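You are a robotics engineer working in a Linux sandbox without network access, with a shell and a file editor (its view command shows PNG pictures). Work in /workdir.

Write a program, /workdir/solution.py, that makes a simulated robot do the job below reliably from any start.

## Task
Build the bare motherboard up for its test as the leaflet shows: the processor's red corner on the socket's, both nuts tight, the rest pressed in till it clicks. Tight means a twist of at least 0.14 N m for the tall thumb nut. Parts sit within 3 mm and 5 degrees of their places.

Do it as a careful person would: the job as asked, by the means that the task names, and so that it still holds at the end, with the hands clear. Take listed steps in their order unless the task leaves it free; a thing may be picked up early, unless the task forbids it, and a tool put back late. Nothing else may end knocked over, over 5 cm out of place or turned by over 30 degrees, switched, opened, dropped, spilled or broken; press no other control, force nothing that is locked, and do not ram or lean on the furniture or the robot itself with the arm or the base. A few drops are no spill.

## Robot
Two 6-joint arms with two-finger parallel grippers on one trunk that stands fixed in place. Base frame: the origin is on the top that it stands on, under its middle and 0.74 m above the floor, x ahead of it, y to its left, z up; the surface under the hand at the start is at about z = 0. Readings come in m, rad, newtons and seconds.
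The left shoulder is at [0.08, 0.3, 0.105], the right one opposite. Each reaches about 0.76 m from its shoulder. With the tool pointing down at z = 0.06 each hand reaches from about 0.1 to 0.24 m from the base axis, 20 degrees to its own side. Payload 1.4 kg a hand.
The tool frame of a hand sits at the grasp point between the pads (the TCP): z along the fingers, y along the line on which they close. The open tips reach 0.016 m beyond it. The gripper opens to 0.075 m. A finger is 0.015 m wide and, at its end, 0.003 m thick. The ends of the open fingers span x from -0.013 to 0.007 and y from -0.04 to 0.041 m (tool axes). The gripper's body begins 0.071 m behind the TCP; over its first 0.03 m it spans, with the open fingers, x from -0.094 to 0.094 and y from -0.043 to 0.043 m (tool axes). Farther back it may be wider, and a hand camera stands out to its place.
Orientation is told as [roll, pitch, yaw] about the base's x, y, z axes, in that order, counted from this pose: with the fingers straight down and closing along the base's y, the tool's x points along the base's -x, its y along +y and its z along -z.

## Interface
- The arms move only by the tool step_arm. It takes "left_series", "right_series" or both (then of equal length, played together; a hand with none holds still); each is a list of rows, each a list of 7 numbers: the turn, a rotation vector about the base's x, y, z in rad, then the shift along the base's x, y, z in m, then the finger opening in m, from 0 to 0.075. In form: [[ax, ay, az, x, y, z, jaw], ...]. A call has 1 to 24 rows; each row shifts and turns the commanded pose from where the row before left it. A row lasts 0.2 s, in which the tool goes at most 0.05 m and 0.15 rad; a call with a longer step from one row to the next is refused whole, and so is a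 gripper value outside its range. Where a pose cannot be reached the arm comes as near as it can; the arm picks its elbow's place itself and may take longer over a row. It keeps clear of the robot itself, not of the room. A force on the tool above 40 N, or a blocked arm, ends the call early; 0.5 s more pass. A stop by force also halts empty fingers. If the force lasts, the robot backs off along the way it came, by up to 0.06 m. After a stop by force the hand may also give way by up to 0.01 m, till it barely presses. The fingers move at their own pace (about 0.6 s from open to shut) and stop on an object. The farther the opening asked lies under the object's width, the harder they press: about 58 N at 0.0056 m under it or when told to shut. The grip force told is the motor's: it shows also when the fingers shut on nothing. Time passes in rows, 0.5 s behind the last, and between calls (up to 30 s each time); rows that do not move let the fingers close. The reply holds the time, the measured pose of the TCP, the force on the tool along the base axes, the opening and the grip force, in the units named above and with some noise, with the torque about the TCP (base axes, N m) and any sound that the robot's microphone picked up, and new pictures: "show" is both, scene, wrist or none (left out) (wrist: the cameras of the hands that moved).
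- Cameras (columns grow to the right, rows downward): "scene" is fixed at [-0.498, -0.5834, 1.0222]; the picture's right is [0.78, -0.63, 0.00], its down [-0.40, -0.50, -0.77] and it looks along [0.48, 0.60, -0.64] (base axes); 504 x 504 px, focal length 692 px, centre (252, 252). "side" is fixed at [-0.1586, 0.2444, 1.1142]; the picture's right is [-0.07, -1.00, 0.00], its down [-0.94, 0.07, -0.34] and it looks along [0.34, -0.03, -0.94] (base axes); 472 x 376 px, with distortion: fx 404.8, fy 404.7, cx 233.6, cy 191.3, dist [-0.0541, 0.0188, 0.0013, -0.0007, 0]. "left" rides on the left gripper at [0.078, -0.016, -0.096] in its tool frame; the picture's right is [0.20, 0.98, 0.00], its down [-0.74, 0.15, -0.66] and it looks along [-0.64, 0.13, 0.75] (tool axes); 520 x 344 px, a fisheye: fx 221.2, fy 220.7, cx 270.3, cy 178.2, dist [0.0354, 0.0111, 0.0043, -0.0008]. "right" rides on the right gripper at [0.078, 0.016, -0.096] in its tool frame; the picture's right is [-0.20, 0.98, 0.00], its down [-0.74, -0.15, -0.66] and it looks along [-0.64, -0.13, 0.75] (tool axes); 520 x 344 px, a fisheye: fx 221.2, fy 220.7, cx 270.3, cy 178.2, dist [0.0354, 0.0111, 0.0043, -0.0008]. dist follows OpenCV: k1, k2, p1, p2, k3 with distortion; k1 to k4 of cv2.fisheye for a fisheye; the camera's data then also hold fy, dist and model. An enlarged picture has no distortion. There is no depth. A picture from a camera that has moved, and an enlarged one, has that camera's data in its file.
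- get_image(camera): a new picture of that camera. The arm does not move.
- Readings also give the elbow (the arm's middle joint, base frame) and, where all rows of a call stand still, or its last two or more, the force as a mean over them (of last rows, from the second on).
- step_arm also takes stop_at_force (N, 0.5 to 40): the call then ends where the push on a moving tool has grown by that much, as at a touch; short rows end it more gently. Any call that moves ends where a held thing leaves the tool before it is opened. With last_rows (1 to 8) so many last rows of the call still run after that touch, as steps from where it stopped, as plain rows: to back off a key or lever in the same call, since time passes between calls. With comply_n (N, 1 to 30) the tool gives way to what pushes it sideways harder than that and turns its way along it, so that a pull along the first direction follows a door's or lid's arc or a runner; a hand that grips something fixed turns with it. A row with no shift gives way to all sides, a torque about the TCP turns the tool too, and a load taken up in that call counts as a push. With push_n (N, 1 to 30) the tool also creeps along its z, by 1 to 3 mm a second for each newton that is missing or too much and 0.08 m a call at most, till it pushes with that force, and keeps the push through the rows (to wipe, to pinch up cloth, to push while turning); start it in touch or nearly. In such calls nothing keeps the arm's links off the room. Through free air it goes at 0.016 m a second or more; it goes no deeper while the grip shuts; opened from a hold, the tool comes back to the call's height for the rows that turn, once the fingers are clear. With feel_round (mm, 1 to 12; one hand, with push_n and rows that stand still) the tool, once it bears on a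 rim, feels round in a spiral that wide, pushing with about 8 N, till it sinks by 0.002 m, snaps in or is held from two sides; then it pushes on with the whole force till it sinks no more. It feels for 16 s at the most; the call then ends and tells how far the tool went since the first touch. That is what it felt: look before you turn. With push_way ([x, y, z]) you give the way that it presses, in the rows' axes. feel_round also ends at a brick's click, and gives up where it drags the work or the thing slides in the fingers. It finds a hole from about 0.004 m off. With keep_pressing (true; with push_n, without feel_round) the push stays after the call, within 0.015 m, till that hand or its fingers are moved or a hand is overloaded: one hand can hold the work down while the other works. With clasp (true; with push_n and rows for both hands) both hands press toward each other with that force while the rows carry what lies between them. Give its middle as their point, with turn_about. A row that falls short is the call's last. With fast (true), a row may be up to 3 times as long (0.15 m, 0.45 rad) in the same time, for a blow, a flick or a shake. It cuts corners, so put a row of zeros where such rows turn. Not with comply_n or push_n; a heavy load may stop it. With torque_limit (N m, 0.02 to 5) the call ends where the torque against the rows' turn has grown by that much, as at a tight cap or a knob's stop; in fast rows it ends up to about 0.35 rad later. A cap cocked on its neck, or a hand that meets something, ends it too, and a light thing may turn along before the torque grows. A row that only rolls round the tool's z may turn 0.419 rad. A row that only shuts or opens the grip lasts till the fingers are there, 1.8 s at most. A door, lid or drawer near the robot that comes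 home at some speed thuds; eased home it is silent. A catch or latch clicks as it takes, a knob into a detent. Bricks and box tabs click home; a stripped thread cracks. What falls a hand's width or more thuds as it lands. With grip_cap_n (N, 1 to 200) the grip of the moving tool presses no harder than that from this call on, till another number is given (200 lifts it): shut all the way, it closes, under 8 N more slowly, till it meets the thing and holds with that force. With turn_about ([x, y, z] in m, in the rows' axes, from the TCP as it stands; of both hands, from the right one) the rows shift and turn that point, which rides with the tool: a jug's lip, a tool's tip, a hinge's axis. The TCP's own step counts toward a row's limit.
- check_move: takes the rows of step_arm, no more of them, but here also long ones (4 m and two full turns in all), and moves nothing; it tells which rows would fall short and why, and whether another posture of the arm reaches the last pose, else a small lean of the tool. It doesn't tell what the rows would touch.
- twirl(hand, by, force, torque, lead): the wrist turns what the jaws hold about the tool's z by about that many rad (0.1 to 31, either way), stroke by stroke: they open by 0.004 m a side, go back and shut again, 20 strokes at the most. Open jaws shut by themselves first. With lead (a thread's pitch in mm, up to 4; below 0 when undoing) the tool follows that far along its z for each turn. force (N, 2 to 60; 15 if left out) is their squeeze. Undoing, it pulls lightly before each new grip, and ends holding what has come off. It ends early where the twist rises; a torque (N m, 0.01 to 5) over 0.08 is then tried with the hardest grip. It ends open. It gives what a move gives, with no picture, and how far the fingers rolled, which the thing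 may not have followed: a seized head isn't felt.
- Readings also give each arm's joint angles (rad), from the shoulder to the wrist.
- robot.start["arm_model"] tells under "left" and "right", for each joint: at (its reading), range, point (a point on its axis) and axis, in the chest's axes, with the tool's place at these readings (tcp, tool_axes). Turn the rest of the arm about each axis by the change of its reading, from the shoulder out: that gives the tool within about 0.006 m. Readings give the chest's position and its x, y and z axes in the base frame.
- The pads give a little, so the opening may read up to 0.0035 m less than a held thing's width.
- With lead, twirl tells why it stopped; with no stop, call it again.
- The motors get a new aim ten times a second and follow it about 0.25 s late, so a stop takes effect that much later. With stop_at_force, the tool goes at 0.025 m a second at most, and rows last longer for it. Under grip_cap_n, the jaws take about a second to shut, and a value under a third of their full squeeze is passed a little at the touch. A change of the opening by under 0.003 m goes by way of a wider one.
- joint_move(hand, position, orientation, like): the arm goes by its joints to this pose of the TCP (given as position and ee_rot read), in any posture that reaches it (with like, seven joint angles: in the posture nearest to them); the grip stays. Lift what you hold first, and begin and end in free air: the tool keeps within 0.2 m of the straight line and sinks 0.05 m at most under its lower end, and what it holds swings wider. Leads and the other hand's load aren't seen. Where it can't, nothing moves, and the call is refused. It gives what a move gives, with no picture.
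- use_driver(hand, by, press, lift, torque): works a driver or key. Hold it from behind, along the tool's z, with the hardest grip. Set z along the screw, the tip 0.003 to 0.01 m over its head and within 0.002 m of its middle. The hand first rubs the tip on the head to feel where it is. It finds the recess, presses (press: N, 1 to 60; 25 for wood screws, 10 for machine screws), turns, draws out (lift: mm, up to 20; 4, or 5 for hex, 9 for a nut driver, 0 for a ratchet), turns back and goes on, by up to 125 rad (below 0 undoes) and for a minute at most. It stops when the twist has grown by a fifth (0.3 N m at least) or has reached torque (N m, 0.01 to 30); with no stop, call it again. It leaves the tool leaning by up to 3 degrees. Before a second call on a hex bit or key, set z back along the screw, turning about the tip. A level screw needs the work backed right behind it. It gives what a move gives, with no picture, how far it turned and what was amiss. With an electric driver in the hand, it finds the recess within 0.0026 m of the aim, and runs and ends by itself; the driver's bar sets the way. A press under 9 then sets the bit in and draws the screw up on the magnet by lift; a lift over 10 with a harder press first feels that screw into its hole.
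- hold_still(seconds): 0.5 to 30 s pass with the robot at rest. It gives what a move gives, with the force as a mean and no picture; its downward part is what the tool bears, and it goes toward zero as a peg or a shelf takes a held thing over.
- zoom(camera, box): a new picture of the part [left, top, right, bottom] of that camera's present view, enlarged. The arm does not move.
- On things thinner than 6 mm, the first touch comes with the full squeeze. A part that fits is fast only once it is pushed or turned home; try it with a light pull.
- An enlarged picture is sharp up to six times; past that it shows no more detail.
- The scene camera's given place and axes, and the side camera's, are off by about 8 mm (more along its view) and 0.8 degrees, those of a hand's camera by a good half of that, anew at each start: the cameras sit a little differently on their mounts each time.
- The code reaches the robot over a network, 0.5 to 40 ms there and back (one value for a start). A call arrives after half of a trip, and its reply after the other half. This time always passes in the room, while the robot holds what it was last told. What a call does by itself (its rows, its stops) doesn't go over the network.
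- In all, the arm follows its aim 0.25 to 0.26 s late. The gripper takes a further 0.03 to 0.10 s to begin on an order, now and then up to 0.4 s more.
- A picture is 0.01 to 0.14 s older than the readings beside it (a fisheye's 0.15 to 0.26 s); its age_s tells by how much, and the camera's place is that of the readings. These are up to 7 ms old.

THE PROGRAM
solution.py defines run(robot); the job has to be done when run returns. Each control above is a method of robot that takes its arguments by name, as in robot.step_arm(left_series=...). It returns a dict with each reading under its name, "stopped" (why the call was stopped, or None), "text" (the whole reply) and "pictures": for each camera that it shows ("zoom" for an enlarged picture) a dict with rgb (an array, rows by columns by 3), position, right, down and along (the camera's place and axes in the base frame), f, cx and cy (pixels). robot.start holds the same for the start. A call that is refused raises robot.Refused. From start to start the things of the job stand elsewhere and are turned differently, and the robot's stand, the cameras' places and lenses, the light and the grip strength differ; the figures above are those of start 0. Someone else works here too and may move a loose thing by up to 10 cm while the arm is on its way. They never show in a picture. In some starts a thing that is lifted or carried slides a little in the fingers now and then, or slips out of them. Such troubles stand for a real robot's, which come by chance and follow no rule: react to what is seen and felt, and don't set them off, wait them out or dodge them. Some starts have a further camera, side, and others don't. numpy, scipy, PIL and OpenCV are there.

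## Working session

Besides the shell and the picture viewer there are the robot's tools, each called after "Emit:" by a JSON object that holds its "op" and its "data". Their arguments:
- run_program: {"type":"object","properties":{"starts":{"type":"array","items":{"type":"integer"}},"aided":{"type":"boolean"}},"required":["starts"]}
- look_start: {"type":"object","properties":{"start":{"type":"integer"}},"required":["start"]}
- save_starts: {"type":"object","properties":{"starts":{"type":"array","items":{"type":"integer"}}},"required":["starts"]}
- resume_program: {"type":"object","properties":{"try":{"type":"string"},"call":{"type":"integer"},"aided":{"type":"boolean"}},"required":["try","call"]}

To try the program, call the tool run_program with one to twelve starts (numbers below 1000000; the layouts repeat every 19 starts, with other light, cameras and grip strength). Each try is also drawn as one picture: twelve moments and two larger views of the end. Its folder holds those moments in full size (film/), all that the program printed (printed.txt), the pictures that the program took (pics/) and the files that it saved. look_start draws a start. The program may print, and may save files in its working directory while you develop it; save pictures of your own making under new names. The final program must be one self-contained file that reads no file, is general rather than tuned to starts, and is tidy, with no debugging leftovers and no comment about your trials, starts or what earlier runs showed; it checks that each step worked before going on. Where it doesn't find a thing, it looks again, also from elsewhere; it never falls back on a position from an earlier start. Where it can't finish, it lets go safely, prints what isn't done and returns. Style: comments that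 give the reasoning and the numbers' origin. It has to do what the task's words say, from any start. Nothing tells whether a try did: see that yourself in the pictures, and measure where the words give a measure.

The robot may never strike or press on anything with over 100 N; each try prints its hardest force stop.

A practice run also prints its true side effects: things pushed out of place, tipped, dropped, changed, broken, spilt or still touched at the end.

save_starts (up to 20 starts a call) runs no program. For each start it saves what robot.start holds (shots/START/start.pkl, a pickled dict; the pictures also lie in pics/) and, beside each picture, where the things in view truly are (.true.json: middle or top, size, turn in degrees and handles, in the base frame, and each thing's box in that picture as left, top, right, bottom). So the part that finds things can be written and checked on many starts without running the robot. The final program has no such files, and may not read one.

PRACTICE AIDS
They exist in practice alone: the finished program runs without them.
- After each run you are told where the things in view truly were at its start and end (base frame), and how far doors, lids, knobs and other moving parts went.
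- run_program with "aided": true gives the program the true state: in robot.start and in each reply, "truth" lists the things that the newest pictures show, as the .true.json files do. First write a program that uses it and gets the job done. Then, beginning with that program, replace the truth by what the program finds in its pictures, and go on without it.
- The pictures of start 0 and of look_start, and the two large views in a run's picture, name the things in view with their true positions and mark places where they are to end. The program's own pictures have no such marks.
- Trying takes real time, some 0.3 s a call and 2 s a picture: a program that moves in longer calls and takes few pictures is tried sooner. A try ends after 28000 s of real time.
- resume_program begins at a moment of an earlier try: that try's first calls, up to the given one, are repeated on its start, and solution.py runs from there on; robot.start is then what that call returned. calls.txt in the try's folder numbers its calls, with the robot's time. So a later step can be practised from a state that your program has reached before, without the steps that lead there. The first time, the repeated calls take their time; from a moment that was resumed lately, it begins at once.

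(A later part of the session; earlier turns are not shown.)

```bash
cd /workdir && cat src/a_geometry.py src/b_kinematics.py src/c_shapes.py
```

```text
import itertools
import re

import cv2
import numpy as np
from scipy.spatial.transform import Rotation

MM = 1e-3
DEG = np.pi / 180
X, Y, Z = np.eye(3)


# ---------------------------------------------------------------------------------------------
# Geometry. A pose is a 4 x 4 matrix; most functions also take stacks of them.
# ---------------------------------------------------------------------------------------------

def norm(v):
    return np.linalg.norm(v, axis=-1)


def unit(v):
    v = np.asarray(v, float)
    return v / np.maximum(norm(v), 1e-12)[..., None]


def dot(a, b):
    return np.einsum('...i,...i->...', a, b)


def wrap(angle):
    return (angle + np.pi) % (2 * np.pi) - np.pi


def rot(vector):
    """Rotation matrices of rotation vectors."""
    vector = np.array(vector, float)
    return Rotation.from_rotvec(vector.reshape(-1, 3)).as_matrix().reshape(vector.shape + (3,))


def rotvec(matrix):
    """Rotation vectors of rotation matrices or poses."""
    matrix = np.array(matrix[..., :3, :3])
    return Rotation.from_matrix(matrix.reshape(-1, 3, 3)).as_rotvec().reshape(matrix.shape[:-1])


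def pose(place=(0, 0, 0), turn=np.eye(3)):
    place, turn = np.asarray(place, float), np.asarray(turn, float)
    out = np.zeros(np.broadcast_shapes(place.shape[:-1], turn.shape[:-2]) + (4, 4))
    out[..., :3, :3], out[..., :3, 3], out[..., 3, 3] = turn, place, 1
    return out


def turned(vector):
    return pose(turn=rot(vector))


def inv(frame):
    back = np.swapaxes(frame[..., :3, :3], -1, -2)
    return pose(-np.einsum('...ij,...j->...i', back, frame[..., :3, 3]), back)


def apply(frame, points):
    """Points (n x 3, or a single one) given in a frame, in the axes that the frame is given in."""
    points = np.asarray(points)
    if points.ndim == 1:
        return frame[..., :3, :3] @ points + frame[..., :3, 3]
    return points @ np.swapaxes(frame[..., :3, :3], -1, -2) + frame[..., None, :3, 3]


def shifted(frame, by):
    return pose(frame[..., :3, 3] + by, frame[..., :3, :3])


def nudged(frame, step):
    """The pose turned about its own origin by step[:3] and shifted by step[3:], in outer axes."""
    step = np.asarray(step, float)
    return pose(frame[..., :3, 3] + step[..., 3:], rot(step[..., :3]) @ frame[..., :3, :3])


def step_between(start, end):
    """The step that nudges one pose into another: also the form of a row of step_arm."""
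    turn = rotvec(end[..., :3, :3] @ np.swapaxes(start[..., :3, :3], -1, -2))
    return np.concatenate([turn, end[..., :3, 3] - start[..., :3, 3]], axis=-1)


def gap_between(a, b):
    """Distance and angle between poses."""
    step = step_between(a, b)
    return norm(step[..., 3:]), norm(step[..., :3])


def facing(z):
    """Axes whose z points this way."""
    z = unit(z)
    x = unit(np.cross(z, np.eye(3)[np.argmin(np.abs(z), -1)]))
    return np.stack([x, np.cross(z, x), z], -1)


def around(points, reach):
    """Points that lie this far from the given ones along each axis."""
    return (np.reshape(points, (-1, 1, 3)) + reach * np.r_[np.eye(3), -np.eye(3)]).reshape(-1, 3)


def whitener(covariance):
    return np.linalg.inv(np.linalg.cholesky(covariance))


def spread(turn, shift):
    """A covariance of a pose from the spreads of its turn and of its shift."""
    return np.diag(np.r_[turn * np.ones(3), shift * np.ones(3)] ** 2)


def carried(covariance, lever=np.zeros(3), turn=np.eye(3)):
    """A pose's covariance as it is for a point at this lever from its origin, in turned axes."""
    change = np.eye(6)
    change[3:, :3] = np.cross(lever, np.eye(3))
    change = np.kron(np.eye(2), turn) @ change
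    return change @ covariance @ change.T
from a_geometry import *


# ---------------------------------------------------------------------------------------------
# Kinematics
# ---------------------------------------------------------------------------------------------

class Linkage:
    """One arm: a yaw joint, three pitch joints in an upright plane, a side swing and a roll.

    All lengths, signs and ranges are taken from the robot's own arm model. Postures are six
    angles with the same signs for both arms; zero swing means fingers in the arm's plane."""

    JOINTS = [0, 1, 3, 4, 5, 6]  # the third of the seven reported joints does not move

    def __init__(self, model, chest):
        points = np.array(model['point'])[self.JOINTS] + chest
        axes = np.array(model['axis'])[self.JOINTS]
        tool = pose(np.array(model['tcp']) + chest, np.array(model['tool_axes']).T)
        wrist = points[4] + axes[4] * dot(points[5] - points[4], axes[4])
        self.foot = np.array([*points[0, :2], points[1, 2]])
        self.reach_out = norm(points[1] - self.foot)
        self.lengths = norm(np.diff([points[1], points[2], points[3], wrist], axis=0))
        self.wrist = apply(inv(tool), wrist) * [1, 0, 1]
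        here = self.solve(tool)[0]
        self.signs = np.sign(dot(self.chain(here)[2], axes))
        self.zero = np.array(model['at'])[self.JOINTS] - self.signs * here
        ends = (np.array(model['range'])[self.JOINTS].T - self.zero) * self.signs
        self.low, self.high = ends.min(0), ends.max(0)
        # A straight elbow and a swing of a right angle are singular, so they count as ends too.
        self.low[2], self.low[4], self.high[4] = 0.25, -1.4, 1.4

    def chain(self, q):
        """Tool pose, and a point on and the direction of each joint's axis."""
        q = np.asarray(q, float)
        out = np.stack([np.cos(q[..., 0]), np.sin(q[..., 0]), 0 * q[..., 0]], -1)
        side = np.cross(Z, out)
        points = [self.foot + 0 * out, self.foot + self.reach_out * out]
        pitches = np.cumsum(q[..., 1:4], axis=-1)
        for k, length in enumerate(self.lengths):
            link = np.sin(pitches[..., k, None]) * out + np.cos(pitches[..., k, None]) * Z
            points.append(points[-1] + length * link)
        swing_axis = np.cross(side, link)
        swing, roll = q[..., 4, None], q[..., 5, None]
        z = np.cos(swing) * link - np.sin(swing) * side
        x = np.cos(roll) * swing_axis + np.sin(roll) * np.cross(z, swing_axis)
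        turn = np.stack([x, np.cross(z, x), z], -1)
        tool = pose(points[-1] - turn @ self.wrist, turn)
        axes = [Z + 0 * out, side, side, side, swing_axis, z]
        return tool, np.stack(points + [points[-1]], -2), np.stack(axes, -2)

    def tool(self, q):
        return self.chain(q)[0]

    def solve(self, tool):
        """The elbow-up posture of a tool pose, with the wrist outward, and whether there is one."""
        wrist = apply(tool, self.wrist) - self.foot
        yaw = np.arctan2(wrist[..., 1], wrist[..., 0])
        out = unit(wrist * [1, 1, 0])
        side = np.cross(Z, out)
        x, z = tool[..., :3, 0], tool[..., :3, 2]
        upper, fore, last = self.lengths
        swing_axis = unit(np.cross(side, z))
        link = np.cross(swing_axis, side)
        span = wrist - last * link - self.reach_out * out
        cosine = (dot(span, span) - upper ** 2 - fore ** 2) / (2 * upper * fore)
        elbow = np.arccos(np.clip(cosine, -1, 1))
        shoulder = (np.arctan2(dot(span, out), span[..., 2])
                    - np.arctan2(fore * np.sin(elbow), upper + fore * np.cos(elbow)))
        pitch = wrap(np.arctan2(dot(link, out), link[..., 2]) - shoulder - elbow)
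        swing = np.arctan2(-dot(z, side), dot(z, link))
        roll = np.arctan2(dot(x, np.cross(z, swing_axis)), dot(x, swing_axis))
        return np.stack([yaw, shoulder, elbow, pitch, swing, roll], -1), np.abs(cosine) < 1

    def room(self, q):
        """How far the joint nearest to its end is from it."""
        return np.minimum(q - self.low, self.high - q).min(-1)


def read_pose(reading, side):
    """The tool pose in a reply; its angles count from fingers down, closing along y."""
    turn = Rotation.from_euler('xyz', reading[side + '_ee_rot']).as_matrix()
    return pose(reading[side + '_position'], turn @ np.diag([-1.0, 1, -1]))
from b_kinematics import *
from scipy.spatial import ConvexHull


# ---------------------------------------------------------------------------------------------
# Shapes: everything is built of convex solids. Sizes are given in mm and kept in m.
# ---------------------------------------------------------------------------------------------

COLOURS = ['mat', 'table', 'black', 'white', 'metal', 'red', 'gold', 'purple', 'green', 'blue',
           'wood']


class Solid:
    """The convex hull of some corners. A fillet rounds its edges; `share` of them are looked for."""

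    def __init__(self, corners, colour, fillet=0.0, share=1.0):
        self.corners = np.array(corners, float) * MM
        self.colour, self.fillet, self.share = COLOURS.index(colour), fillet * MM, share
        self.hull = ConvexHull(self.corners)
        self.planes = np.unique(self.hull.equations.round(9), axis=0)

    def edges(self):
        """Each edge's two ends and the normals of its two faces."""
        normals = self.hull.equations[:, :3]
        for face, others in enumerate(self.hull.neighbors):
            for k, other in enumerate(others):
                if face < other and normals[face] @ normals[other] < 0.9999:
                    ends = np.delete(self.hull.simplices[face], k)
                    yield self.corners[ends], normals[[face, other]]


def box(x0, x1, y0, y1, z0, z1, colour, **more):
    return [Solid(list(itertools.product((x0, x1), (y0, y1), (z0, z1))), colour, **more)]


def block(x, y, length, width, z0, z1, colour, **more):
    return box(x - length / 2, x + length / 2, y - width / 2, y + width / 2, z0, z1, colour, **more)


def prism(outline, z0, z1, colour, **more):
    return [Solid([(x, y, z) for x, y in outline for z in (z0, z1)], colour, **more)]


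def rod(x, y, diameter, z0, z1, colour, **more):
    angles = np.arange(20) * np.pi / 10
    ring = diameter / 2 * 1.008 * np.c_[np.cos(angles), np.sin(angles)]  # as large as the circle
    return prism(ring + [x, y], z0, z1, colour, **more)


def rim(x, y, length, width, wall, z0, z1, colour):
    """Four walls round an open rectangle of this outer size."""
    walls = []
    for way in (-1, 1):
        walls += block(x + way * (length - wall) / 2, y, wall, width, z0, z1, colour)
        walls += block(x, y + way * (width - wall) / 2, length - 2 * wall, wall, z0, z1, colour)
    return walls


class Shape:
    """A rigid set of solids, with points along its edges at the given spacing (mm)."""

    def __init__(self, solids, spacing=1.0):
        self.solids = solids
        self.corners = np.concatenate([s.corners for s in solids])
        self.lows = np.array([s.corners.min(0) for s in solids], np.float32)
        self.highs = np.array([s.corners.max(0) for s in solids], np.float32)
        self.middle = (self.corners.min(0) + self.corners.max(0)) / 2
        self.half = self.corners.max(0) - self.middle
        self.radius = norm(self.corners - self.middle).max()
        self.colours = np.array([s.colour for s in solids])
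        self.planes = np.tile([0, 0, 0, -1.0], (len(solids), max(len(s.planes) for s in solids), 1))
        for k, solid in enumerate(solids):
            self.planes[k, :len(solid.planes)] = solid.planes
        self.sample_edges(spacing * MM)

    def colour_at(self, points):
        """The colour of the solid that each point lies in, or -1 in the open."""
        found = np.full(len(points), -1)
        for solid, low, high in zip(self.solids, self.lows, self.highs):
            near = np.flatnonzero(((points > low) & (points < high)).all(1))
            inside = (points[near] @ solid.planes[:, :3].T + solid.planes[:, 3] < 0).all(1)
            found[near[inside]] = solid.colour
        return found

    def sample_edges(self, spacing):
        rows = []
        for k, solid in enumerate(self.solids):
            for (a, b), normals in solid.edges():
                length = norm(b - a) - 2 * solid.fillet
                count = int(solid.share * length / spacing + 0.8)
                along = solid.fillet + (np.arange(count)[:, None] + 0.5) / max(count, 1) * length
                rest = np.r_[unit(b - a), normals.ravel(), solid.fillet, k]
                rows.append(np.c_[a + along * unit(b - a), np.tile(rest, (len(along), 1))])
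        rows = np.random.default_rng(0).permutation(np.concatenate(rows))
        # An edge shows unless it is buried, or is a seam between flush solids of one colour.
        points, first, second = rows[:, :3], rows[:, 6:9], rows[:, 9:12]
        around = np.array([self.colour_at(points + 0.02 * MM * unit(a * first + b * second))
                           for a, b in ((1, 1), (1, -1), (-1, 1))])
        smooth = dot(first, second) > 0.8
        filled = (around >= 0).sum(0)
        seam = (filled == 1) & (around.max(0) == self.colours[rows[:, 13].astype(int)])
        keep = np.where(smooth, around[0] < 0, (filled < 3) & ~seam)
        rows = rows[keep]
        self.edge_points, self.edge_ways = rows[:, :3], rows[:, 3:6]
        self.edge_normals = rows[:, 6:12].reshape(-1, 2, 3)
        self.edge_fillets, self.edge_solids = rows[:, 12], rows[:, 13].astype(int)
        self.edge_rounded = smooth[keep] | (self.edge_fillets > 0)

    def hides(self, points, eye, margin=-0.04 * MM):
        """Which points the solids, grown by the margin, hide from the eye (all in own axes)."""
        hidden = np.zeros(len(points), bool)
        rays = eye - points
        start, pace = points.astype(np.float32), (1 / (rays + 1e-12)).astype(np.float32)
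        enter, leave = np.float32(0), np.float32(1)
        for k in range(3):
            a = (self.lows[:, k] - np.float32(margin) - start[:, k, None]) * pace[:, k, None]
            b = (self.highs[:, k] + np.float32(margin) - start[:, k, None]) * pace[:, k, None]
            enter, leave = np.maximum(enter, np.minimum(a, b)), np.minimum(leave, np.maximum(a, b))
        ray, solid = np.nonzero(enter < leave)
        planes = self.planes[solid]
        height = dot(planes[..., :3], points[ray, None]) + planes[..., 3] - margin
        climb = dot(planes[..., :3], rays[ray, None]) + 1e-15
        enter = np.where(climb < 0, -height / climb, 0).max(1, initial=0)
        leave = np.where(climb > 0, -height / climb, 1).min(1, initial=1)
        hidden[ray[enter < leave]] = True
        return hidden

    def facing_edges(self, eye):
        """The edge points that face the eye: their numbers, places and which are on an outline."""
        sight = eye - self.edge_points
        faces = (dot(self.edge_normals, sight[:, None]) > 0).sum(1)
        index = np.flatnonzero((faces == 1) | ((faces == 2) & ~self.edge_rounded))
        corner = self.edge_normals[index].sum(1)
        graze = unit(np.cross(self.edge_ways[index], sight[index]))
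        graze *= np.sign(dot(graze, corner))[:, None]
        points = self.edge_points[index] + self.edge_fillets[index, None] * (graze - corner)
        return index, points, faces[index] == 1

    def gaps(self, centres, radii, most):
        """How far balls (in own axes) are from the solids, up to `most`; negative inside."""
        gaps = np.full(len(centres), most)
        near = np.flatnonzero((np.abs(centres - self.middle) - self.half).max(1) < radii + most)
        points = centres[near].astype(np.float32)
        squares = np.float32(0)
        for k in range(3):
            out = np.maximum(self.lows[:, k] - points[:, k, None], points[:, k, None] - self.highs[:, k])
            squares = squares + np.maximum(out, 0) ** 2
        ball, solid = np.nonzero(squares < (radii[near, None] + most) ** 2)
        # The distances from a solid's bounding box and from each of its faces are all too small,
        # so the largest of them is the best.
        boxed = np.sqrt(squares[ball, solid])
        ball, planes = near[ball], self.planes[solid]
        faced = (dot(planes[..., :3], centres[ball, None]) + planes[..., 3]).max(1, initial=-1)
        np.minimum.at(gaps, ball, np.where(faced > 0, np.maximum(boxed, faced), faced) - radii[ball])
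        return gaps


def clearance(centres, radii, bodies, most=10 * MM):
    """For each set of balls, its least distance from the bodies, each a (shape, pose)."""
    radii = np.broadcast_to(radii, centres.shape[:-1])
    flat, flat_radii = centres.reshape(-1, 3), radii.ravel()
    gaps = np.full(len(flat), most)
    squares = dot(flat, flat)
    for shape, frame in bodies:
        middle = apply(frame, shape.middle)
        near = np.flatnonzero(squares - flat @ (2 * middle) + middle @ middle
                              < (shape.radius + most + flat_radii) ** 2)
        if len(near):
            local = (flat[near] - frame[:3, 3]) @ frame[:3, :3]
            gaps[near] = np.minimum(gaps[near], shape.gaps(local, flat_radii[near], most))
    return gaps.reshape(radii.shape).min(-1)


def hidden(points, eye, bodies, margin=-0.04 * MM):
    """Which points the bodies, grown by the margin, hide from the eye."""
    result = np.zeros(len(points), bool)
    rays = points - eye
    for shape, frame in bodies:
        middle = apply(frame, shape.middle) - eye
        nearest = rays * np.clip(rays @ middle / dot(rays, rays), 0, 1)[:, None]
        near = np.flatnonzero(~result & (norm(nearest - middle) < shape.radius + margin))
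        if len(near):
            back = inv(frame)
            result[near] = shape.hides(apply(back, points[near]), apply(back, eye), margin)
    return result
```

```bash
cd /workdir && cat src/d_station.py src/e_hand.py src/f_parts.py
```

```text
from c_shapes import *


# ---------------------------------------------------------------------------------------------
# The test station, measured from close pictures. Its frame is the program's world frame: the
# origin is on the table under the board's middle, x points to the ports, z up.
# ---------------------------------------------------------------------------------------------

MAT_TOP, PCB_TOP = 12.0, 31.0


def board_solids():
    def on_pcb(x, y, length, width, height, colour, **more):
        return block(x, y, length, width, PCB_TOP, PCB_TOP + height, colour, **more)

    solids = block(0, 0, 202, 240, MAT_TOP, PCB_TOP - 6, 'black', fillet=2.5)
    solids += block(0, 0, 191.6, 229.6, PCB_TOP - 1, PCB_TOP, 'blue', fillet=0.4)
    solids += rim(6, -40, 44.3, 44.3, 3, PCB_TOP, PCB_TOP + 6.1, 'white')
    solids += on_pcb(6, -40, 38.3, 38.3, 3.9, 'white')
    solids += block(6, -40, 34, 34, PCB_TOP + 3.9, PCB_TOP + 4, 'gold')
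    solids += rim(55, -40, 18.5, 60.5, 2, PCB_TOP, PCB_TOP + 4.3, 'black')
    solids += rim(-68, 86, 36.5, 36.5, 2, PCB_TOP, PCB_TOP + 4.3, 'black')
    solids += on_pcb(-52, -40, 6, 138.5, 8, 'black') + on_pcb(-75, -40, 6, 138.5, 8, 'black')
    solids += on_pcb(12, 62, 90, 7.9, 11, 'white') + on_pcb(46, 100, 27, 7.8, 10.9, 'black')
    solids += on_pcb(-18, 101, 9.8, 12.8, 8, 'red') + on_pcb(-22, 36, 9.2, 16.8, 8, 'blue')
    solids += on_pcb(-78, 50, 6.8, 14.8, 7.8, 'black') + on_pcb(-34, 84, 14.2, 14.2, 1.3, 'black')
    solids += on_pcb(10, -107.5, 52, 9, 11, 'white')
    solids += rod(28, 36, 20, PCB_TOP, PCB_TOP + 4, 'metal')
    for y, width, height, colour in ((14, 16, 15, 'metal'), (-14, 30, 12, 'blue'),
                                     (-46, 16, 16, 'metal'), (-68, 18, 16, 'metal'),
                                     (-92, 12, 15, 'white')):
        solids += on_pcb(87, y, 17, width, height, colour)
    capacitors = ([(39, -8 - 9 * k) for k in range(8)] + [(20 + 12 * k, 80) for k in range(4)]
                  + [(50, 30), (60, 30), (52, -92), (62, -92)])
    for x, y in capacitors:
        solids += rod(x, y, 6, PCB_TOP, PCB_TOP + 6, 'metal')
    for x, y in itertools.product((-88, 88), (-106, 106)):
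        solids += rod(x, y, 6, PCB_TOP, PCB_TOP + 1.5, 'metal')
    for y in (4, -84):
        solids += rod(6, y, 4, PCB_TOP, PCB_TOP + 27, 'metal')
    return solids


def holder_solids():
    """The slots, posts, nest and pins on the mat, in which the parts may be laid out."""
    solids = []
    for x, y, length, width, top in (
            (55.5, 290.3, 90, 7.8, 20.3), (7, 290.3, 6, 8, 42.2), (111.5, 290.3, 6, 8, 42.2),
            (85.4, 232.3, 27, 7.8, 20.3), (60.6, 232.3, 6, 8, 42.2), (108.6, 232.3, 6, 8, 42.2),
            (-4.6, 172.3, 10, 13.2, 20.3), (55.5, 172.3, 7.7, 15.2, 20.3),
            (115.3, 172.3, 9.5, 17.1, 20.3), (97, -245, 6, 139, 21.4), (139, -245, 6, 139, 21.4),
            (-115, -178, 41.4, 41.4, 24)):
        solids += block(x, y, length, width, MAT_TOP, top, 'metal')
    solids += rim(-115, -178, 41.4, 41.4, 1.3, 24, 26.8, 'metal')
    for x, y in ((-27, -165), (33, -165), (-47, -224), (-47, -312), (30, -224), (30, -312)):
        solids += rod(x, y, 4, MAT_TOP, 25, 'metal')
    return solids


BOARD = Shape(board_solids())
HOLDERS = Shape(holder_solids(), 2)
MAT = Shape(box(-155, 165, -340, 340, 0, MAT_TOP - 1, 'wood')
            + box(-155, 165, -340, 340, MAT_TOP - 1, MAT_TOP, 'mat'), 5)
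TABLE = Shape(box(-450, 450, -700, 490, -50, 0, 'table'), 100)
# What bounds the work place: the leaflet behind the mat, a wall to its left, laundry to its right.
SURROUNDINGS = Shape(
    [Solid([(x, y, z) for x, z in ((184, 0), (378, 0), (281, 268)) for y in (-222, 204)], 'white'),
     Solid([(x, y, z) for z, half, near in ((0, 140, -365), (100, 110, -400), (145, 60, -440))
            for x in (-half, half) for y in (near, -1000 - near)], 'blue')]
    + box(-600, 600, 490, 590, 0, 900, 'wood'), 100)
STATION = [(shape, np.eye(4)) for shape in (BOARD, HOLDERS, MAT, TABLE, SURROUNDINGS)]
from d_station import *
from functools import cached_property, lru_cache


# ---------------------------------------------------------------------------------------------
# The robot's own bulk, from the task's figures and from pictures of one hand taken by the other.
# A moving arm is a set of balls; what it must keep clear of are solids.
# ---------------------------------------------------------------------------------------------

WIDEST = 75 * MM
TIP = 16 * MM
# Cuts through a shut finger: z, back x, front x, inner y, outer y (tool axes, mm).
FINGER = np.array([(16, -6.3, 6.5, -0.16, 2.84), (-12.2, -30, 7.6, 0.58, 7.14),
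                   (-43.3, -51, 8.8, 2.6, 19.1)])
PALM = Shape(box(-94, 9, -50, 50, -85, -44, 'black'), 50)
WRIST = Shape(rod(-44, 0, 62, -200, -85, 'black') + box(-20, 80, -18, 18, -120, -100, 'black')
              + box(74, 102, -28, 28, -120, -90, 'black'), 50)
LINK = Shape(rod(0, 0, 90, -40, 290, 'white'), 50)
MOTOR = Shape(rod(0, 0, 80, -38, 100, 'black'), 50)
FOOT = Shape(rod(0, 0, 92, -90, 35, 'black') + block(0, 0, 74, 202, -105, -82, 'black'), 50)
MAST = Shape(rod(0, 0, 100, 0, 110, 'black') + rod(-10, 0, 70, 110, 700, 'black'), 50)


@lru_cache(None)
def finger_shape(opening_mm):
    solids = [Solid([(x, way * (opening_mm / 2 + y), z) for z, back, front, inner, outer in cuts
                     for x in (back, front) for y in (inner, outer)], 'black', fillet=0.7)
              for way in (1, -1) for cuts in (FINGER[:2], FINGER[1:])]
    return Shape(solids, 0.5)


def hand_bodies(tool, opening):
    return [(finger_shape(round(2 * opening / MM) / 2), tool), (PALM, tool), (WRIST, tool)]


def hand_ball_table():
    """Rows of x, y, z, radius, and the share of the opening by which the ball moves along y."""
    balls, z = [], 14.6
    while z > -50:
        front, inner, outer = (np.interp(-z, -FINGER[:, 0], FINGER[:, k]) for k in (2, 3, 4))
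        back = np.interp(-z, (-16, 3, 19, 31, 39, 44), (-6, -20, -33, -47, -66, -94))
        radius = (outer - inner) / 2
        for x in np.linspace(back + radius, front - radius, 5):
            balls += [(x, way * (inner + radius), z, radius, way / 2) for way in (1, -1)]
        z -= 1.7 * radius
    balls += [(x, y, -72, 16, 0) for x in (-79, -56, -32, -8) for y in (-28, 0, 28)]
    balls += [(x, 0, -110, 14, 0) for x in (5, 30, 55)] + [(88, y, -105, 17, 0) for y in (-14, 14)]
    balls += [(-44, 0, z, 32, 0) for z in (-105, -135, -165)]
    return np.array(balls) * [MM, MM, MM, MM, 1]


HAND_BALLS = hand_ball_table()
HAND_RADII = HAND_BALLS[:, 3]
OUTER_BALLS = [0, 1, -5, -4]  # the fingertips and the camera, which may meet their own arm
# Balls along the arm, as mixes of the six points of its skeleton.
LINK_BALLS = np.array([[max(1 - abs(at - k), 0) for k in range(6)]
                       for at in (0.4, 0.6, 0.8, 1, 2, 2.25, 2.5, 2.75, 3, 4, 4.5)])
LINK_RADIUS = 42 * MM


def hand_centres(tool, opening):
    spread_out = np.asarray(opening)[..., None, None] * HAND_BALLS[:, 4:] * Y
    return apply(tool, HAND_BALLS[:, :3] + spread_out)
from e_hand import *


# ---------------------------------------------------------------------------------------------
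# The parts, measured from close pictures. A part's origin is the middle of what goes into its
# socket, at the bottom; its axes are the world's once it sits as the leaflet shows.
# ---------------------------------------------------------------------------------------------

def pinch(axis, low, high, depths, cost=0.0, spins=1):
    """Grips on two opposite faces of a box (mm): from all round the closing axis, at its middle
    and near its ends, with the fingertips each of these depths in. A round part has several spins.

    Each grip is a tool pose in the part's axes, a width and a cost, which grows as the pads cover
    less of the faces."""
    middle, half = (np.add(high, low) / 2) * MM, (np.subtract(high, low) / 2) * MM
    length = np.eye(3)[np.argmax(half * (1 - axis))]
    ends = (0, 1, -1) if half @ length > 20 * MM else (0,)
    pad = np.array(list(itertools.product(np.arange(-6, 7), [0], np.arange(0.25, 16, 0.5)))) * MM
    for angle, end, depth in itertools.product(np.arange(24) * 15 * DEG, ends, depths):
        way = rot(axis * angle) @ length
        aim = end * length * (half @ length - 9 * MM)
        entry = np.min((half + aim * np.sign(way)) / np.maximum(np.abs(way), 1e-9))
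        place = aim + way * (depth * MM - entry - TIP)
        for y in (axis, -axis):
            tool = pose(place, np.c_[np.cross(y, way), y, way])
            area = 0.5 * (np.abs(apply(tool, pad)) < half).all(1).sum()
            if area > 8 and end * (way @ length) < 0.8:
                for spin in np.arange(spins) * np.pi / spins:
                    yield (turned(Z * spin) @ shifted(tool, middle), 2 * half @ axis,
                           cost + 4 / np.sqrt(area))


class Kind:
    """A sort of part. `turns` is how many turns about z leave it looking the same, `entry` how far
    above its seat (mm) it first meets its socket or studs, `drop` how far above it may be let go,
    and `stands` whether it stands firmly on the table."""

    def __init__(self, name, solids, pinches, seats, entry, turns=2, drop=0, stands=False):
        self.name, self.shape, self.pinches = name, Shape(solids, 0.6), pinches
        self.seats, self.entry, self.drop, self.stands = np.array(seats) * MM, entry * MM, drop * MM, stands
        self.turns = turned(np.outer(np.arange(turns) * 2 * np.pi / turns, Z))

    @cached_property
    def grips(self):
        """Tool poses, widths and costs of the grips in which only the pads touch the part."""
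        tools, widths, costs = map(np.array, zip(*itertools.chain(*self.pinches)))
        part = [(self.shape, np.eye(4))]
        # Opened by 2 mm a side, all of the hand should be that far from the part.
        gap = clearance(hand_centres(tools, widths + 4 * MM), HAND_RADII, part, 2 * MM) / MM
        lever = norm(np.cross(apply(tools, 0.7 * TIP * Z) - self.shape.middle, tools[:, :3, 1]))
        costs = costs + lever / 0.1 + 0.5 * (2 - gap)
        return tools[gap > 0.5], widths[gap > 0.5], costs[gap > 0.5]


def heat_sink(length, width, height, fins, colour):
    solids = block(0, 0, length, width, 0, 4, colour)
    for k, y in enumerate(np.linspace(0.55 - width / 2, width / 2 - 0.55, fins)):
        solids += block(0, y, length, 1.1, 4, height, colour, share=0.15 if 0 < k < fins - 1 else 1)
    return solids


def socket_frame():
    solids = rim(0, 0, 45.3, 45.3, 6.55, 6.5, 9, 'red')
    for way in (1, -1):
        solids += box(-26, 26, 22.65 * way, 52 * way, 0, 9, 'red')
        solids += box(22.65 * way, 26 * way, -22.65, 22.65, 0, 9, 'red')
        solids += rod(0, 44 * way, 4.8, -0.05, 9.05, 'black')
    return solids


def card(tongue, left, right, top, colour):
    return (block(0, 0, tongue, 3, 0, 8, 'gold') + box(left, right, -0.8, 0.8, 8, top, colour)
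            + box(right, right + 1, -8, 8, 8, top + 4, 'metal'))


def both_ways(half_x, half_y, z0, z1, depths, costs=(0, 0)):
    return [pinch(axis, (-half_x, -half_y, z0), (half_x, half_y, z1), depths, cost)
            for axis, cost in zip((X, Y), costs)]


LONG_SINK = Kind('long heat sink', heat_sink(14, 56, 22, 19, 'purple'),
                 both_ways(7, 28, 0, 22, (7, 13), (0, 0.5))
                 + [pinch(Z, (-7, -28, 0), (7, 28, 22), (10,), 0.3)],
                 [(55, -40, 32.4)], entry=3, stands=True)
SQUARE_SINK = Kind('square heat sink', heat_sink(32, 32, 17, 11, 'gold'),
                   both_ways(16, 16, 0, 17, (6, 11)) + [pinch(Z, (-16, -16, 0), (16, 16, 17), (6, 11))],
                   [(-68, 86, 32.4)], entry=3, stands=True)
PROCESSOR = Kind('processor',
                 block(0, 0, 38, 38, 0, 2.3, 'green') + block(0, 0, 29.7, 29.7, 2.3, 6, 'metal')
                 + prism([(-14.6, 14.6), (-14.6, 5.6), (-5.6, 14.6)], 6, 6.1, 'red'),
                 both_ways(14.85, 14.85, 2.3, 6, (1.3, 2.9)) + both_ways(19, 19, 0, 2.3, (1.8, 4), (1, 1)),
                 [(6, -40, 35)], entry=2.1, turns=1, stands=True)
FRAME = Kind('socket frame', socket_frame(),
             [pinch(X, (-26, -52, 0), (26, 52, 9), (4.5, 7.5))]
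             + [pinch(Z, (-19, y, 0), (19, y + 28, 9), (10,)) for y in (-52, 24)],
             [(6, -40, 31)], entry=27, drop=5, stands=True)
COOLER = Kind('cooler',
              block(0, 0, 30, 30, 0, 3, 'metal') + block(0, 0, 16, 104, 3, 6.1, 'metal')
              + block(0, 0, 50.3, 50, 6.1, 27.9, 'metal') + rim(0, 0, 53.4, 53.4, 1.4, 23.9, 32, 'black')
              + rod(0, 44, 5, 2.95, 6.15, 'black') + rod(0, -44, 5, 2.95, 6.15, 'black'),
              both_ways(26.7, 26.7, 23.9, 32, (9,)), [(6, -40, 41)], entry=14, stands=True)
NUT = Kind('thumb nut',
           rod(0, 0, 9.3, 0, 26.1, 'gold') + rod(0, 0, 18.1, 26.1, 37, 'gold')
           + rod(0, 0, 4.6, -0.05, 37.05, 'black'),
           [pinch(X, (-9, -2, 26.1), (9, 2, 37), (9,), spins=6),
            pinch(X, (-4.6, -2, 0), (4.6, 2, 20), (6, 10), 0.2, spins=6)],
           [(6, 4, 47.1), (6, -84, 47.1)], entry=11, turns=12)
FAN = Kind('fan',
           prism([(a * x, b * y) for a in (1, -1) for b in (1, -1)
                  for x, y in ((25, 22), (24.6, 23.5), (23.5, 24.6), (22, 25))], 0, 15, 'black')
           + rod(0, 0, 47.2, 14, 15.05, 'black') + rod(0, 0, 14.8, 14, 15.1, 'white', share=0),
           both_ways(25, 25, 0, 15, (5.5, 9)), [(6, -40, 69)], entry=4, turns=4, stands=True)
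MEMORY = Kind('memory stick',
              block(0, 0, 1.6, 133, 0, 8.5, 'green') + block(0, 0, 5.2, 133, 8.5, 34, 'metal')
              + box(-2.65, 2.65, -60.3, -8.4, 14.5, 27.3, 'red')
              + box(-2.5, 2.5, -66, -47.3, 33, 34.05, 'red'),
              [pinch(X, (-2.6, -50, 8.5), (2.6, 50, 34), (9, 15)),
               pinch(Z, (-2.6, -50, 0), (2.6, 50, 34), (4.6,), 1)],
              [(-52, -40, 32), (-75, -40, 32)], entry=7, turns=1)
BOOT_STICK = Kind('boot stick',
                  block(0, 0, 4.6, 12, 0, 11.5, 'metal') + block(0, 0, 7.9, 17, 11.5, 44, 'gold', fillet=1.5),
                  both_ways(4, 8.5, 26, 44, (6.5, 12), (0, 0.1)) + both_ways(4, 8.5, 11.5, 24, (6.5,)),
                  [(-22, 36, 32)], entry=7)
BUTTON = Kind('start button',
              block(0, 0, 5, 8, 0, 11.6, 'black') + block(0, 0, 15, 15, 11.6, 23.6, 'white', fillet=1)
              + rod(0, 0, 10, 23.6, 26, 'red'),
              both_ways(7.5, 7.5, 11.6, 23.6, (6, 10)) + both_ways(2.5, 4, 0, 9, (7,), (0.3, 0.5)),
              [(-18, 101, 32)], entry=7)
BUZZER = Kind('buzzer',
              block(0, 0, 2.7, 10, 0, 13.9, 'black') + rod(0, 0, 13, 13.9, 24, 'black')
              + rod(0, 0, 2.5, 23, 24.05, 'metal'),
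              [pinch(X, (-6.5, -2, 13.9), (6.5, 2, 24), (6, 9), spins=6),
               pinch(X, (-1.35, -5, 0), (1.35, 5, 10), (6, 9), 0.2),
               pinch(Y, (-1.35, -5, 0), (1.35, 5, 10), (5, 9), 0.4)],
              [(-78, 50, 32)], entry=7)
GRAPHICS_CARD = Kind('graphics card',
                     card(84, -52.2, 80.2, 63.7, 'red') + box(-42, 50, 0.8, 11.5, 13.9, 59.4, 'black')
                     + box(62, 80.2, 0.8, 6, 23.5, 51.7, 'blue')
                     + sum((block(x, -1.3, 12.3, 1, 35.4, 47.8, 'black') for x in (-38, -18, 26, 46)), []),
                     [pinch(Y, (-42, -0.8, 13.9), (50, 11.5, 59.4), (9,)),
                      pinch(Z, (-42, 0.8, 13.9), (50, 11.5, 59.4), (8.5,)),
                      pinch(Z, (-42, -1.5, 0), (42, 1.5, 63.7), (5, 9), 0.2)],
                     [(12, 62, 34)], entry=8, turns=1)
NETWORK_CARD = Kind('network card',
                    card(21, -30, 46, 52, 'green') + box(-16, 0, 0.8, 2.5, 23.8, 38, 'black')
                    + box(6, 18, 0.8, 4.1, 21.8, 36, 'black') + box(28, 46, 0.8, 7.1, 19.8, 36, 'metal'),
                    [pinch(Y, (-30, -0.8, 38), (42, 0.8, 52), (8, 11.5)),
                     pinch(Y, (-30, -0.8, 8), (-12, 0.8, 36), (10,)),
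                     pinch(Z, (-30, -1.5, 8), (-13, 1.5, 52), (3, 6), 0.2),
                     pinch(Z, (-10, -1.5, 0), (10, 1.5, 52), (4, 7), 0.2),
                     pinch(Z, (14, -1.5, 8), (42, 1.5, 52), (4, 6.5), 0.2)],
                    [(46, 100, 34)], entry=8, turns=1)

# The leaflet's steps 2 to 10, in their order.
KINDS = [LONG_SINK, SQUARE_SINK, PROCESSOR, FRAME, COOLER, NUT, FAN, MEMORY, BOOT_STICK, BUTTON,
         BUZZER, GRAPHICS_CARD, NETWORK_CARD]
```

```bash
cd /workdir && cat src/g_calibration.py src/h_edges.py src/k_bench.py
```

```text
from f_parts import *


# ---------------------------------------------------------------------------------------------
# Where a hand truly is
# ---------------------------------------------------------------------------------------------

class Calibration:
    """Turns an arm's read posture into the true pose of its tool in the world.

    The unknowns are the arm's mount, the hand's mount and, for each joint, an offset, a slow wave,
    the sag under the arm's weight and the play. They are fitted to every pose that a picture of
    the board has given so far."""

    # Expected size of each unknown (rad, m, rad per N m): the task's figures for the mounts and
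    # offsets, the rest from comparing readings with pictures.
    SPREAD = np.r_[[0.01, 0.01, 0.04], [0.02, 0.02, 0.005], [0.006] * 3, [0.0015] * 3,
                   [0.03] * 6, [0.004] * 12,
                   [1e-4, 0.001, 0.003, 0.007, 0.007, 0.007], [0.002] * 6]
    # Rough masses (kg) of upper arm, forearm, the two wrist links and the hand.
    MASSES = (1.2, 1.0, 0.47, 0.4, 0.6)

    def __init__(self, linkage, eye):
        self.linkage, self.eye = linkage, eye
        self.told_base = np.eye(4)
        self.values = np.zeros(len(self.SPREAD))
        self.covariance = np.diag(self.SPREAD ** 2)
        self.sights = []

    def base(self, values=None):
        values = self.values if values is None else values
        foot = pose(self.linkage.foot)
        return self.told_base @ nudged(foot, values[..., :6]) @ inv(foot)

    def hand(self, values=None):
        return nudged(np.eye(4), (self.values if values is None else values)[..., 6:12])

    def joint_errors(self, q, came=0.0, values=None):
        """True less read angles. `came` is the way the yaw joint, which bears no weight, last went."""
        values = self.values if values is None else values
        tool, points, axes = self.linkage.chain(q)
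        centres = [(points[..., k, :] + points[..., k + 1, :]) / 2 for k in (1, 2, 3, 4)]
        centres.append(apply(tool, np.array([-0.035, 0, -0.09])))
        load = np.zeros_like(q)
        for k, (mass, centre) in enumerate(zip(self.MASSES, centres)):
            moment = np.cross(centre[..., None, :] - points, -9.81 * mass * Z)
            load[..., :k + 2] += dot(moment, axes)[..., :k + 2]
        play = np.tanh(load / 0.1)
        play[..., 0] = -came
        terms = np.stack([np.ones_like(q), np.sin(q), np.cos(q), load, play], -2)
        return (terms * values[..., 12:].reshape(values.shape[:-1] + (5, 6))).sum(-2)

    def tool(self, q, came=0.0, values=None):
        true = q + self.joint_errors(q, came, values)
        return self.base(values) @ self.linkage.tool(true) @ self.hand(values)

    def camera(self, q, came=0.0, values=None):
        return self.tool(q, came, values) @ self.eye

    def posture(self, tool):
        """The read posture that truly puts the tool at this pose, and its room."""
        true, exists = self.linkage.solve(inv(self.base()) @ tool @ inv(self.hand()))
        q = true - self.joint_errors(true)
        return q, np.where(exists, np.minimum(self.linkage.room(true), self.linkage.room(q)), -1.0)

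    def varied(self):
        """The values, then the values with each one changed a little."""
        return self.values + 1e-6 * np.eye(len(self.values) + 1, len(self.values), -1)

    def camera_covariance(self, q, came):
        cameras = self.camera(q, came, self.varied())
        slopes = step_between(cameras[0], cameras[1:]) / 1e-6
        return slopes.T @ self.covariance @ slopes

    def learn(self):
        """Least squares over all sights; one that disagrees with the rest loses its weight."""
        q, came, cameras, whiten = map(np.array, zip(*self.sights))
        for _ in range(3):
            misses = step_between(cameras, self.camera(q, came, self.varied()[:, None]))
            misses = np.einsum('nij,vnj->vni', whiten, misses)
            slopes = (misses[1:] - misses[0]) / 1e-6
            change = np.zeros(len(self.values))
            weights = np.ones(misses.shape[1])
            for _ in range(4):
                weighted = (slopes * weights[:, None]).reshape(len(change), -1)
                normal = weighted @ slopes.reshape(len(change), -1).T + np.diag(self.SPREAD ** -2.0)
                self.covariance = np.linalg.inv(normal)
                change = -self.covariance @ (weighted @ misses[0].ravel() + self.values / self.SPREAD ** 2)
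                left = misses[0] + np.einsum('v,vni->ni', change, slopes)
                weights = 1 / (1 + dot(left, left) / 20)
            self.values = self.values + change
            if np.abs(change).max() < 0.002:
                break
from g_calibration import *


# ---------------------------------------------------------------------------------------------
# Measuring: a shape's edges are fitted to the edges in a picture.
# ---------------------------------------------------------------------------------------------

def camera_pose(picture):
    axes = np.array([picture['right'], picture['down'], picture['along']]).T
    return pose(picture['position'], Rotation.from_matrix(axes).as_matrix())


class View:
    """An enlarged picture with its camera's pose in the world and that pose's covariance.

    `blockers` lists the (shape, pose) of known things that may stand in front of what is sought."""

    def __init__(self, picture, camera, doubt, blockers=()):
        self.rgb, self.f = picture['rgb'], picture['f']
        self.centre = np.array([picture['cx'], picture['cy']]) - 0.5
        self.size = np.array(self.rgb.shape[1::-1])
        self.camera, self.doubt, self.blockers = camera, doubt, list(blockers)
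        self.smooth = cv2.GaussianBlur(self.rgb.astype(np.float32), (0, 0), 0.8)
        # Most of a picture is plain, so its median slope is the slope of its grain.
        self.grain = float(np.median(norm(self.smooth[2::7, ::7] - self.smooth[:-2:7, ::7]))) / 2

    @property
    def eye(self):
        return self.camera[:3, 3]

    def pixels(self, points):
        local = (points - self.eye) @ self.camera[:3, :3]
        return self.centre + self.f * local[..., :2] / np.maximum(local[..., 2:], 1e-3)

    def holds(self, pixels, border=3):
        return ((pixels > border) & (pixels < self.size - 1 - border)).all(-1)

    def blocked(self, points):
        """Which points known things hide. What a point merely rests on does not count."""
        return hidden(points + 4 * MM * unit(self.eye - points), self.eye, self.blockers, 0.5 * MM)

    def edges_of(self, shape, frame, most):
        """Visible edge points: their numbers, pixels, normals in the picture, and how many pixels
        a step of the pose moves each along its normal."""
        eye = apply(inv(frame), self.eye)
        index, points, _ = shape.facing_edges(eye)
        points = apply(frame, points)
        pixels = self.pixels(points)
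        keep = np.flatnonzero(self.holds(pixels))[:3 * most]
        keep = keep[~shape.hides(shape.edge_points[index[keep]], eye)]
        keep = keep[~self.blocked(points[keep])][:most]
        index, points, pixels = index[keep], points[keep], pixels[keep]
        across = np.cross(points - self.eye, shape.edge_ways[index] @ frame[:3, :3].T)
        normals = across @ self.camera[:3, :2]
        depth = (points - self.eye) @ self.camera[:3, 2]
        across *= (self.f / depth / norm(normals))[:, None]
        return index, pixels, unit(normals), np.c_[np.cross(points - frame[:3, 3], across), across]

    def steps_near(self, pixels, normals, reach):
        """The clearest steps of colour along each normal: their offsets and clearness (0 to 1)."""
        offsets = np.arange(-reach - 2, reach + 3)
        line = pixels[:, None] + normals[:, None] * offsets[:, None]
        along = normals[:, None, ::-1] * [1, -1]
        left, middle, right = (cv2.remap(self.smooth, (line + k * along).astype(np.float32), None,
                                         cv2.INTER_LINEAR, borderMode=cv2.BORDER_REPLICATE)
                               for k in (-2, 0, 2))
        profile = (left + middle + right) / 3
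        # A slope along the edge belongs to some other edge that crosses it.
        slope = norm(profile[:, 2:] - profile[:, :-2]) / 2 - norm(left - right)[:, 1:-1] / 6
        before, here, after = slope[:, :-2], slope[:, 1:-1], slope[:, 2:]
        faint = 1.5 * self.grain + 0.015 * (norm(profile[:, 2:-2]) + 20)
        clear = np.where((here > before) & (here >= after), np.maximum(here, 0) / faint, 0) ** 2
        exact = offsets[2:-2] + 0.5 * (before - after) / np.minimum(before + after - 2 * here, -1e-6)
        best = np.argsort(-clear, 1)[:, :3 + reach // 8]
        clear = np.take_along_axis(clear, best, 1)
        return np.where(clear > 0, np.take_along_axis(exact, best, 1), 0), clear / (clear + 1)


def nearest_steps(offsets, clear, expected, width):
    """For each edge point, the offset of the picture's step near the expected one, and its weight."""
    weights = clear * np.exp(-0.5 * ((offsets - expected[..., None]) / width) ** 2)
    total = weights.sum(-1)
    return (weights * offsets).sum(-1) / (total + 1e-9), total / (total + 0.15)


def fit_edges(view, shape, guess, doubt, tries=40, most=400):
    """The shape's pose as this view has it, its covariance, and the share of edges that were found.

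    The search begins as wide as the doubt, from many random poses, and narrows down."""
    prior, frame = np.linalg.inv(doubt), guess
    starts = np.random.default_rng(0).multivariate_normal(np.zeros(6), doubt, tries + 1)
    starts[0] = 0
    reaches = None
    while reaches != []:
        _, pixels, normals, slopes = view.edges_of(shape, frame, most)
        if len(pixels) < 20:
            return guess, doubt, 0.0
        if reaches is None:
            widest = np.clip(3 * np.sqrt(dot(slopes @ doubt, slopes).mean()), 5, 64)
            reaches = [int(widest / 2.5 ** k) for k in range(4) if widest / 2.5 ** k >= 5] + [4, 3]
        reach = reaches.pop(0)
        offsets, clear = view.steps_near(pixels, normals, reach)
        pull = prior @ step_between(guess, frame)
        products = (slopes[:, :, None] * slopes[:, None]).reshape(len(slopes), -1)
        # Points of one edge share their errors: all together count as some 40 free ones.
        share = min(1.0, 40 / len(slopes))
        steps = starts
        for width in np.geomspace(max(reach / (4 if len(starts) > 1 else 2.5), 1), max(reach / 12, 0.9), 7):
            found, weights = nearest_steps(offsets, clear, steps @ slopes.T, width)
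            scaled = weights * share / (0.6 * width) ** 2
            normal = (scaled @ products).reshape(-1, 6, 6) + prior
            steps = np.linalg.solve(normal, ((scaled * found) @ slopes - pull)[..., None])[..., 0]
        best = np.argmax(weights.mean(1) - 0.002 * dot(steps @ prior, steps))
        frame, starts = nudged(frame, steps[best]), starts[:1]
    return frame, np.linalg.inv(normal[best]), weights[best].mean() / 0.87


def measure(views, shape, guess, doubt, tries=40):
    """A pose from several views, each trusted only as far as its camera's pose is known."""
    frame, qualities = guess, []
    for view in views:
        loose = doubt + carried(view.doubt, frame[:3, 3] - view.eye)
        seen, left, quality = fit_edges(view, shape, frame, loose, tries)
        qualities.append(quality)
        if quality > 0.25:
            gain = doubt @ np.linalg.inv(loose)
            frame = nudged(frame, gain @ step_between(frame, seen))
            doubt = doubt - gain @ (loose - left) @ gain.T
    return frame, (doubt + doubt.T) / 2, np.array(qualities)
from j_arm import *


# ---------------------------------------------------------------------------------------------
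# The bench: the robot, and what is known of the things on the table
# ---------------------------------------------------------------------------------------------

class Thing:
    """One part: its pose and that pose's covariance where known, and its seat once it is fitted."""

    def __init__(self, kind):
        self.kind, self.shape, self.name = kind, kind.shape, kind.name
        self.pose = self.doubt = self.seat = None

    def points(self, reach=0.0):
        return around(apply(self.pose, self.shape.edge_points[:40]), reach)


class Bench:
    def __init__(self, robot):
        self.robot, self.random = robot, np.random.default_rng(0)
        self.arms = [Arm(self, side) for side in ('left', 'right')]
        self.things = [Thing(kind) for kind in KINDS for _ in kind.seats]
        self.base, self.still, self.clicks = np.eye(4), True, 0

    def set_base(self, base):
        self.base = base
        for arm in self.arms:
            arm.calibration.told_base = base
            arm.tool = arm.calibration.tool(arm.q)

    def other(self, arm):
        return self.arms[arm is self.arms[0]]

    def call(self, control, **arguments):
        reply = getattr(self.robot, control)(**arguments)
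        for arm in self.arms:
            arm.note(reply)
            if arm.load:
                arm.load.pose = arm.tool @ arm.hold
        self.still = control == 'hold_still'
        self.clicks += 'click' in reply['text']
        return reply

    def wait(self):
        """A hand's picture is a quarter of a second old, so the arm must have stood that long."""
        if not self.still:
            self.call('hold_still', seconds=0.5)

    def zoom(self, camera, first, last):
        """The enlarged picture between two corners, in pixels from the camera's centre."""
        lens = self.robot.start['pictures'][camera]
        centre, size = np.array([lens['cx'], lens['cy']]), np.array(lens['rgb'].shape[1::-1])
        half = np.clip((last - first) / 2, size[0] / 16, size / 2)
        middle = np.clip(centre + (first + last) / 2, half, size - half)
        box = [int(edge) for edge in np.r_[middle - half, middle + half]]
        return self.robot.zoom(camera=camera, box=box)['pictures']['zoom']

    def bodies(self, *without):
        """The (shape, pose) of everything known, but for these things, and these arms with their loads."""
        without += tuple(arm.load for arm in self.arms if arm in without)
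        bodies = STATION + [(MAST, self.base)]
        for arm in self.arms:
            bodies.append((FOOT, arm.calibration.base() @ pose(arm.linkage.foot)))
            bodies += [] if arm in without else arm.bodies()
        return bodies + [(thing.shape, thing.pose) for thing in self.things
                         if thing.pose is not None and thing not in without]

    def calibrate(self, arm):
        """Looks at the board from one side after another, till the arm's errors are known."""
        corners, eyes = BOARD.edge_points[:60], []
        for _ in range(14):
            q = arm.viewpoint(corners, 0.23, eyes)[0]
            if q is None:
                continue
            arm.travel(q)
            view = arm.view(corners)
            eyes.append(view.eye)
            arm.learn_from(view, 40 if len(arm.calibration.sights) > 2 else 300)
            if len(arm.calibration.sights) >= 8:
                return
        raise Trouble('the %s hand does not see the board well' % arm.side)
```

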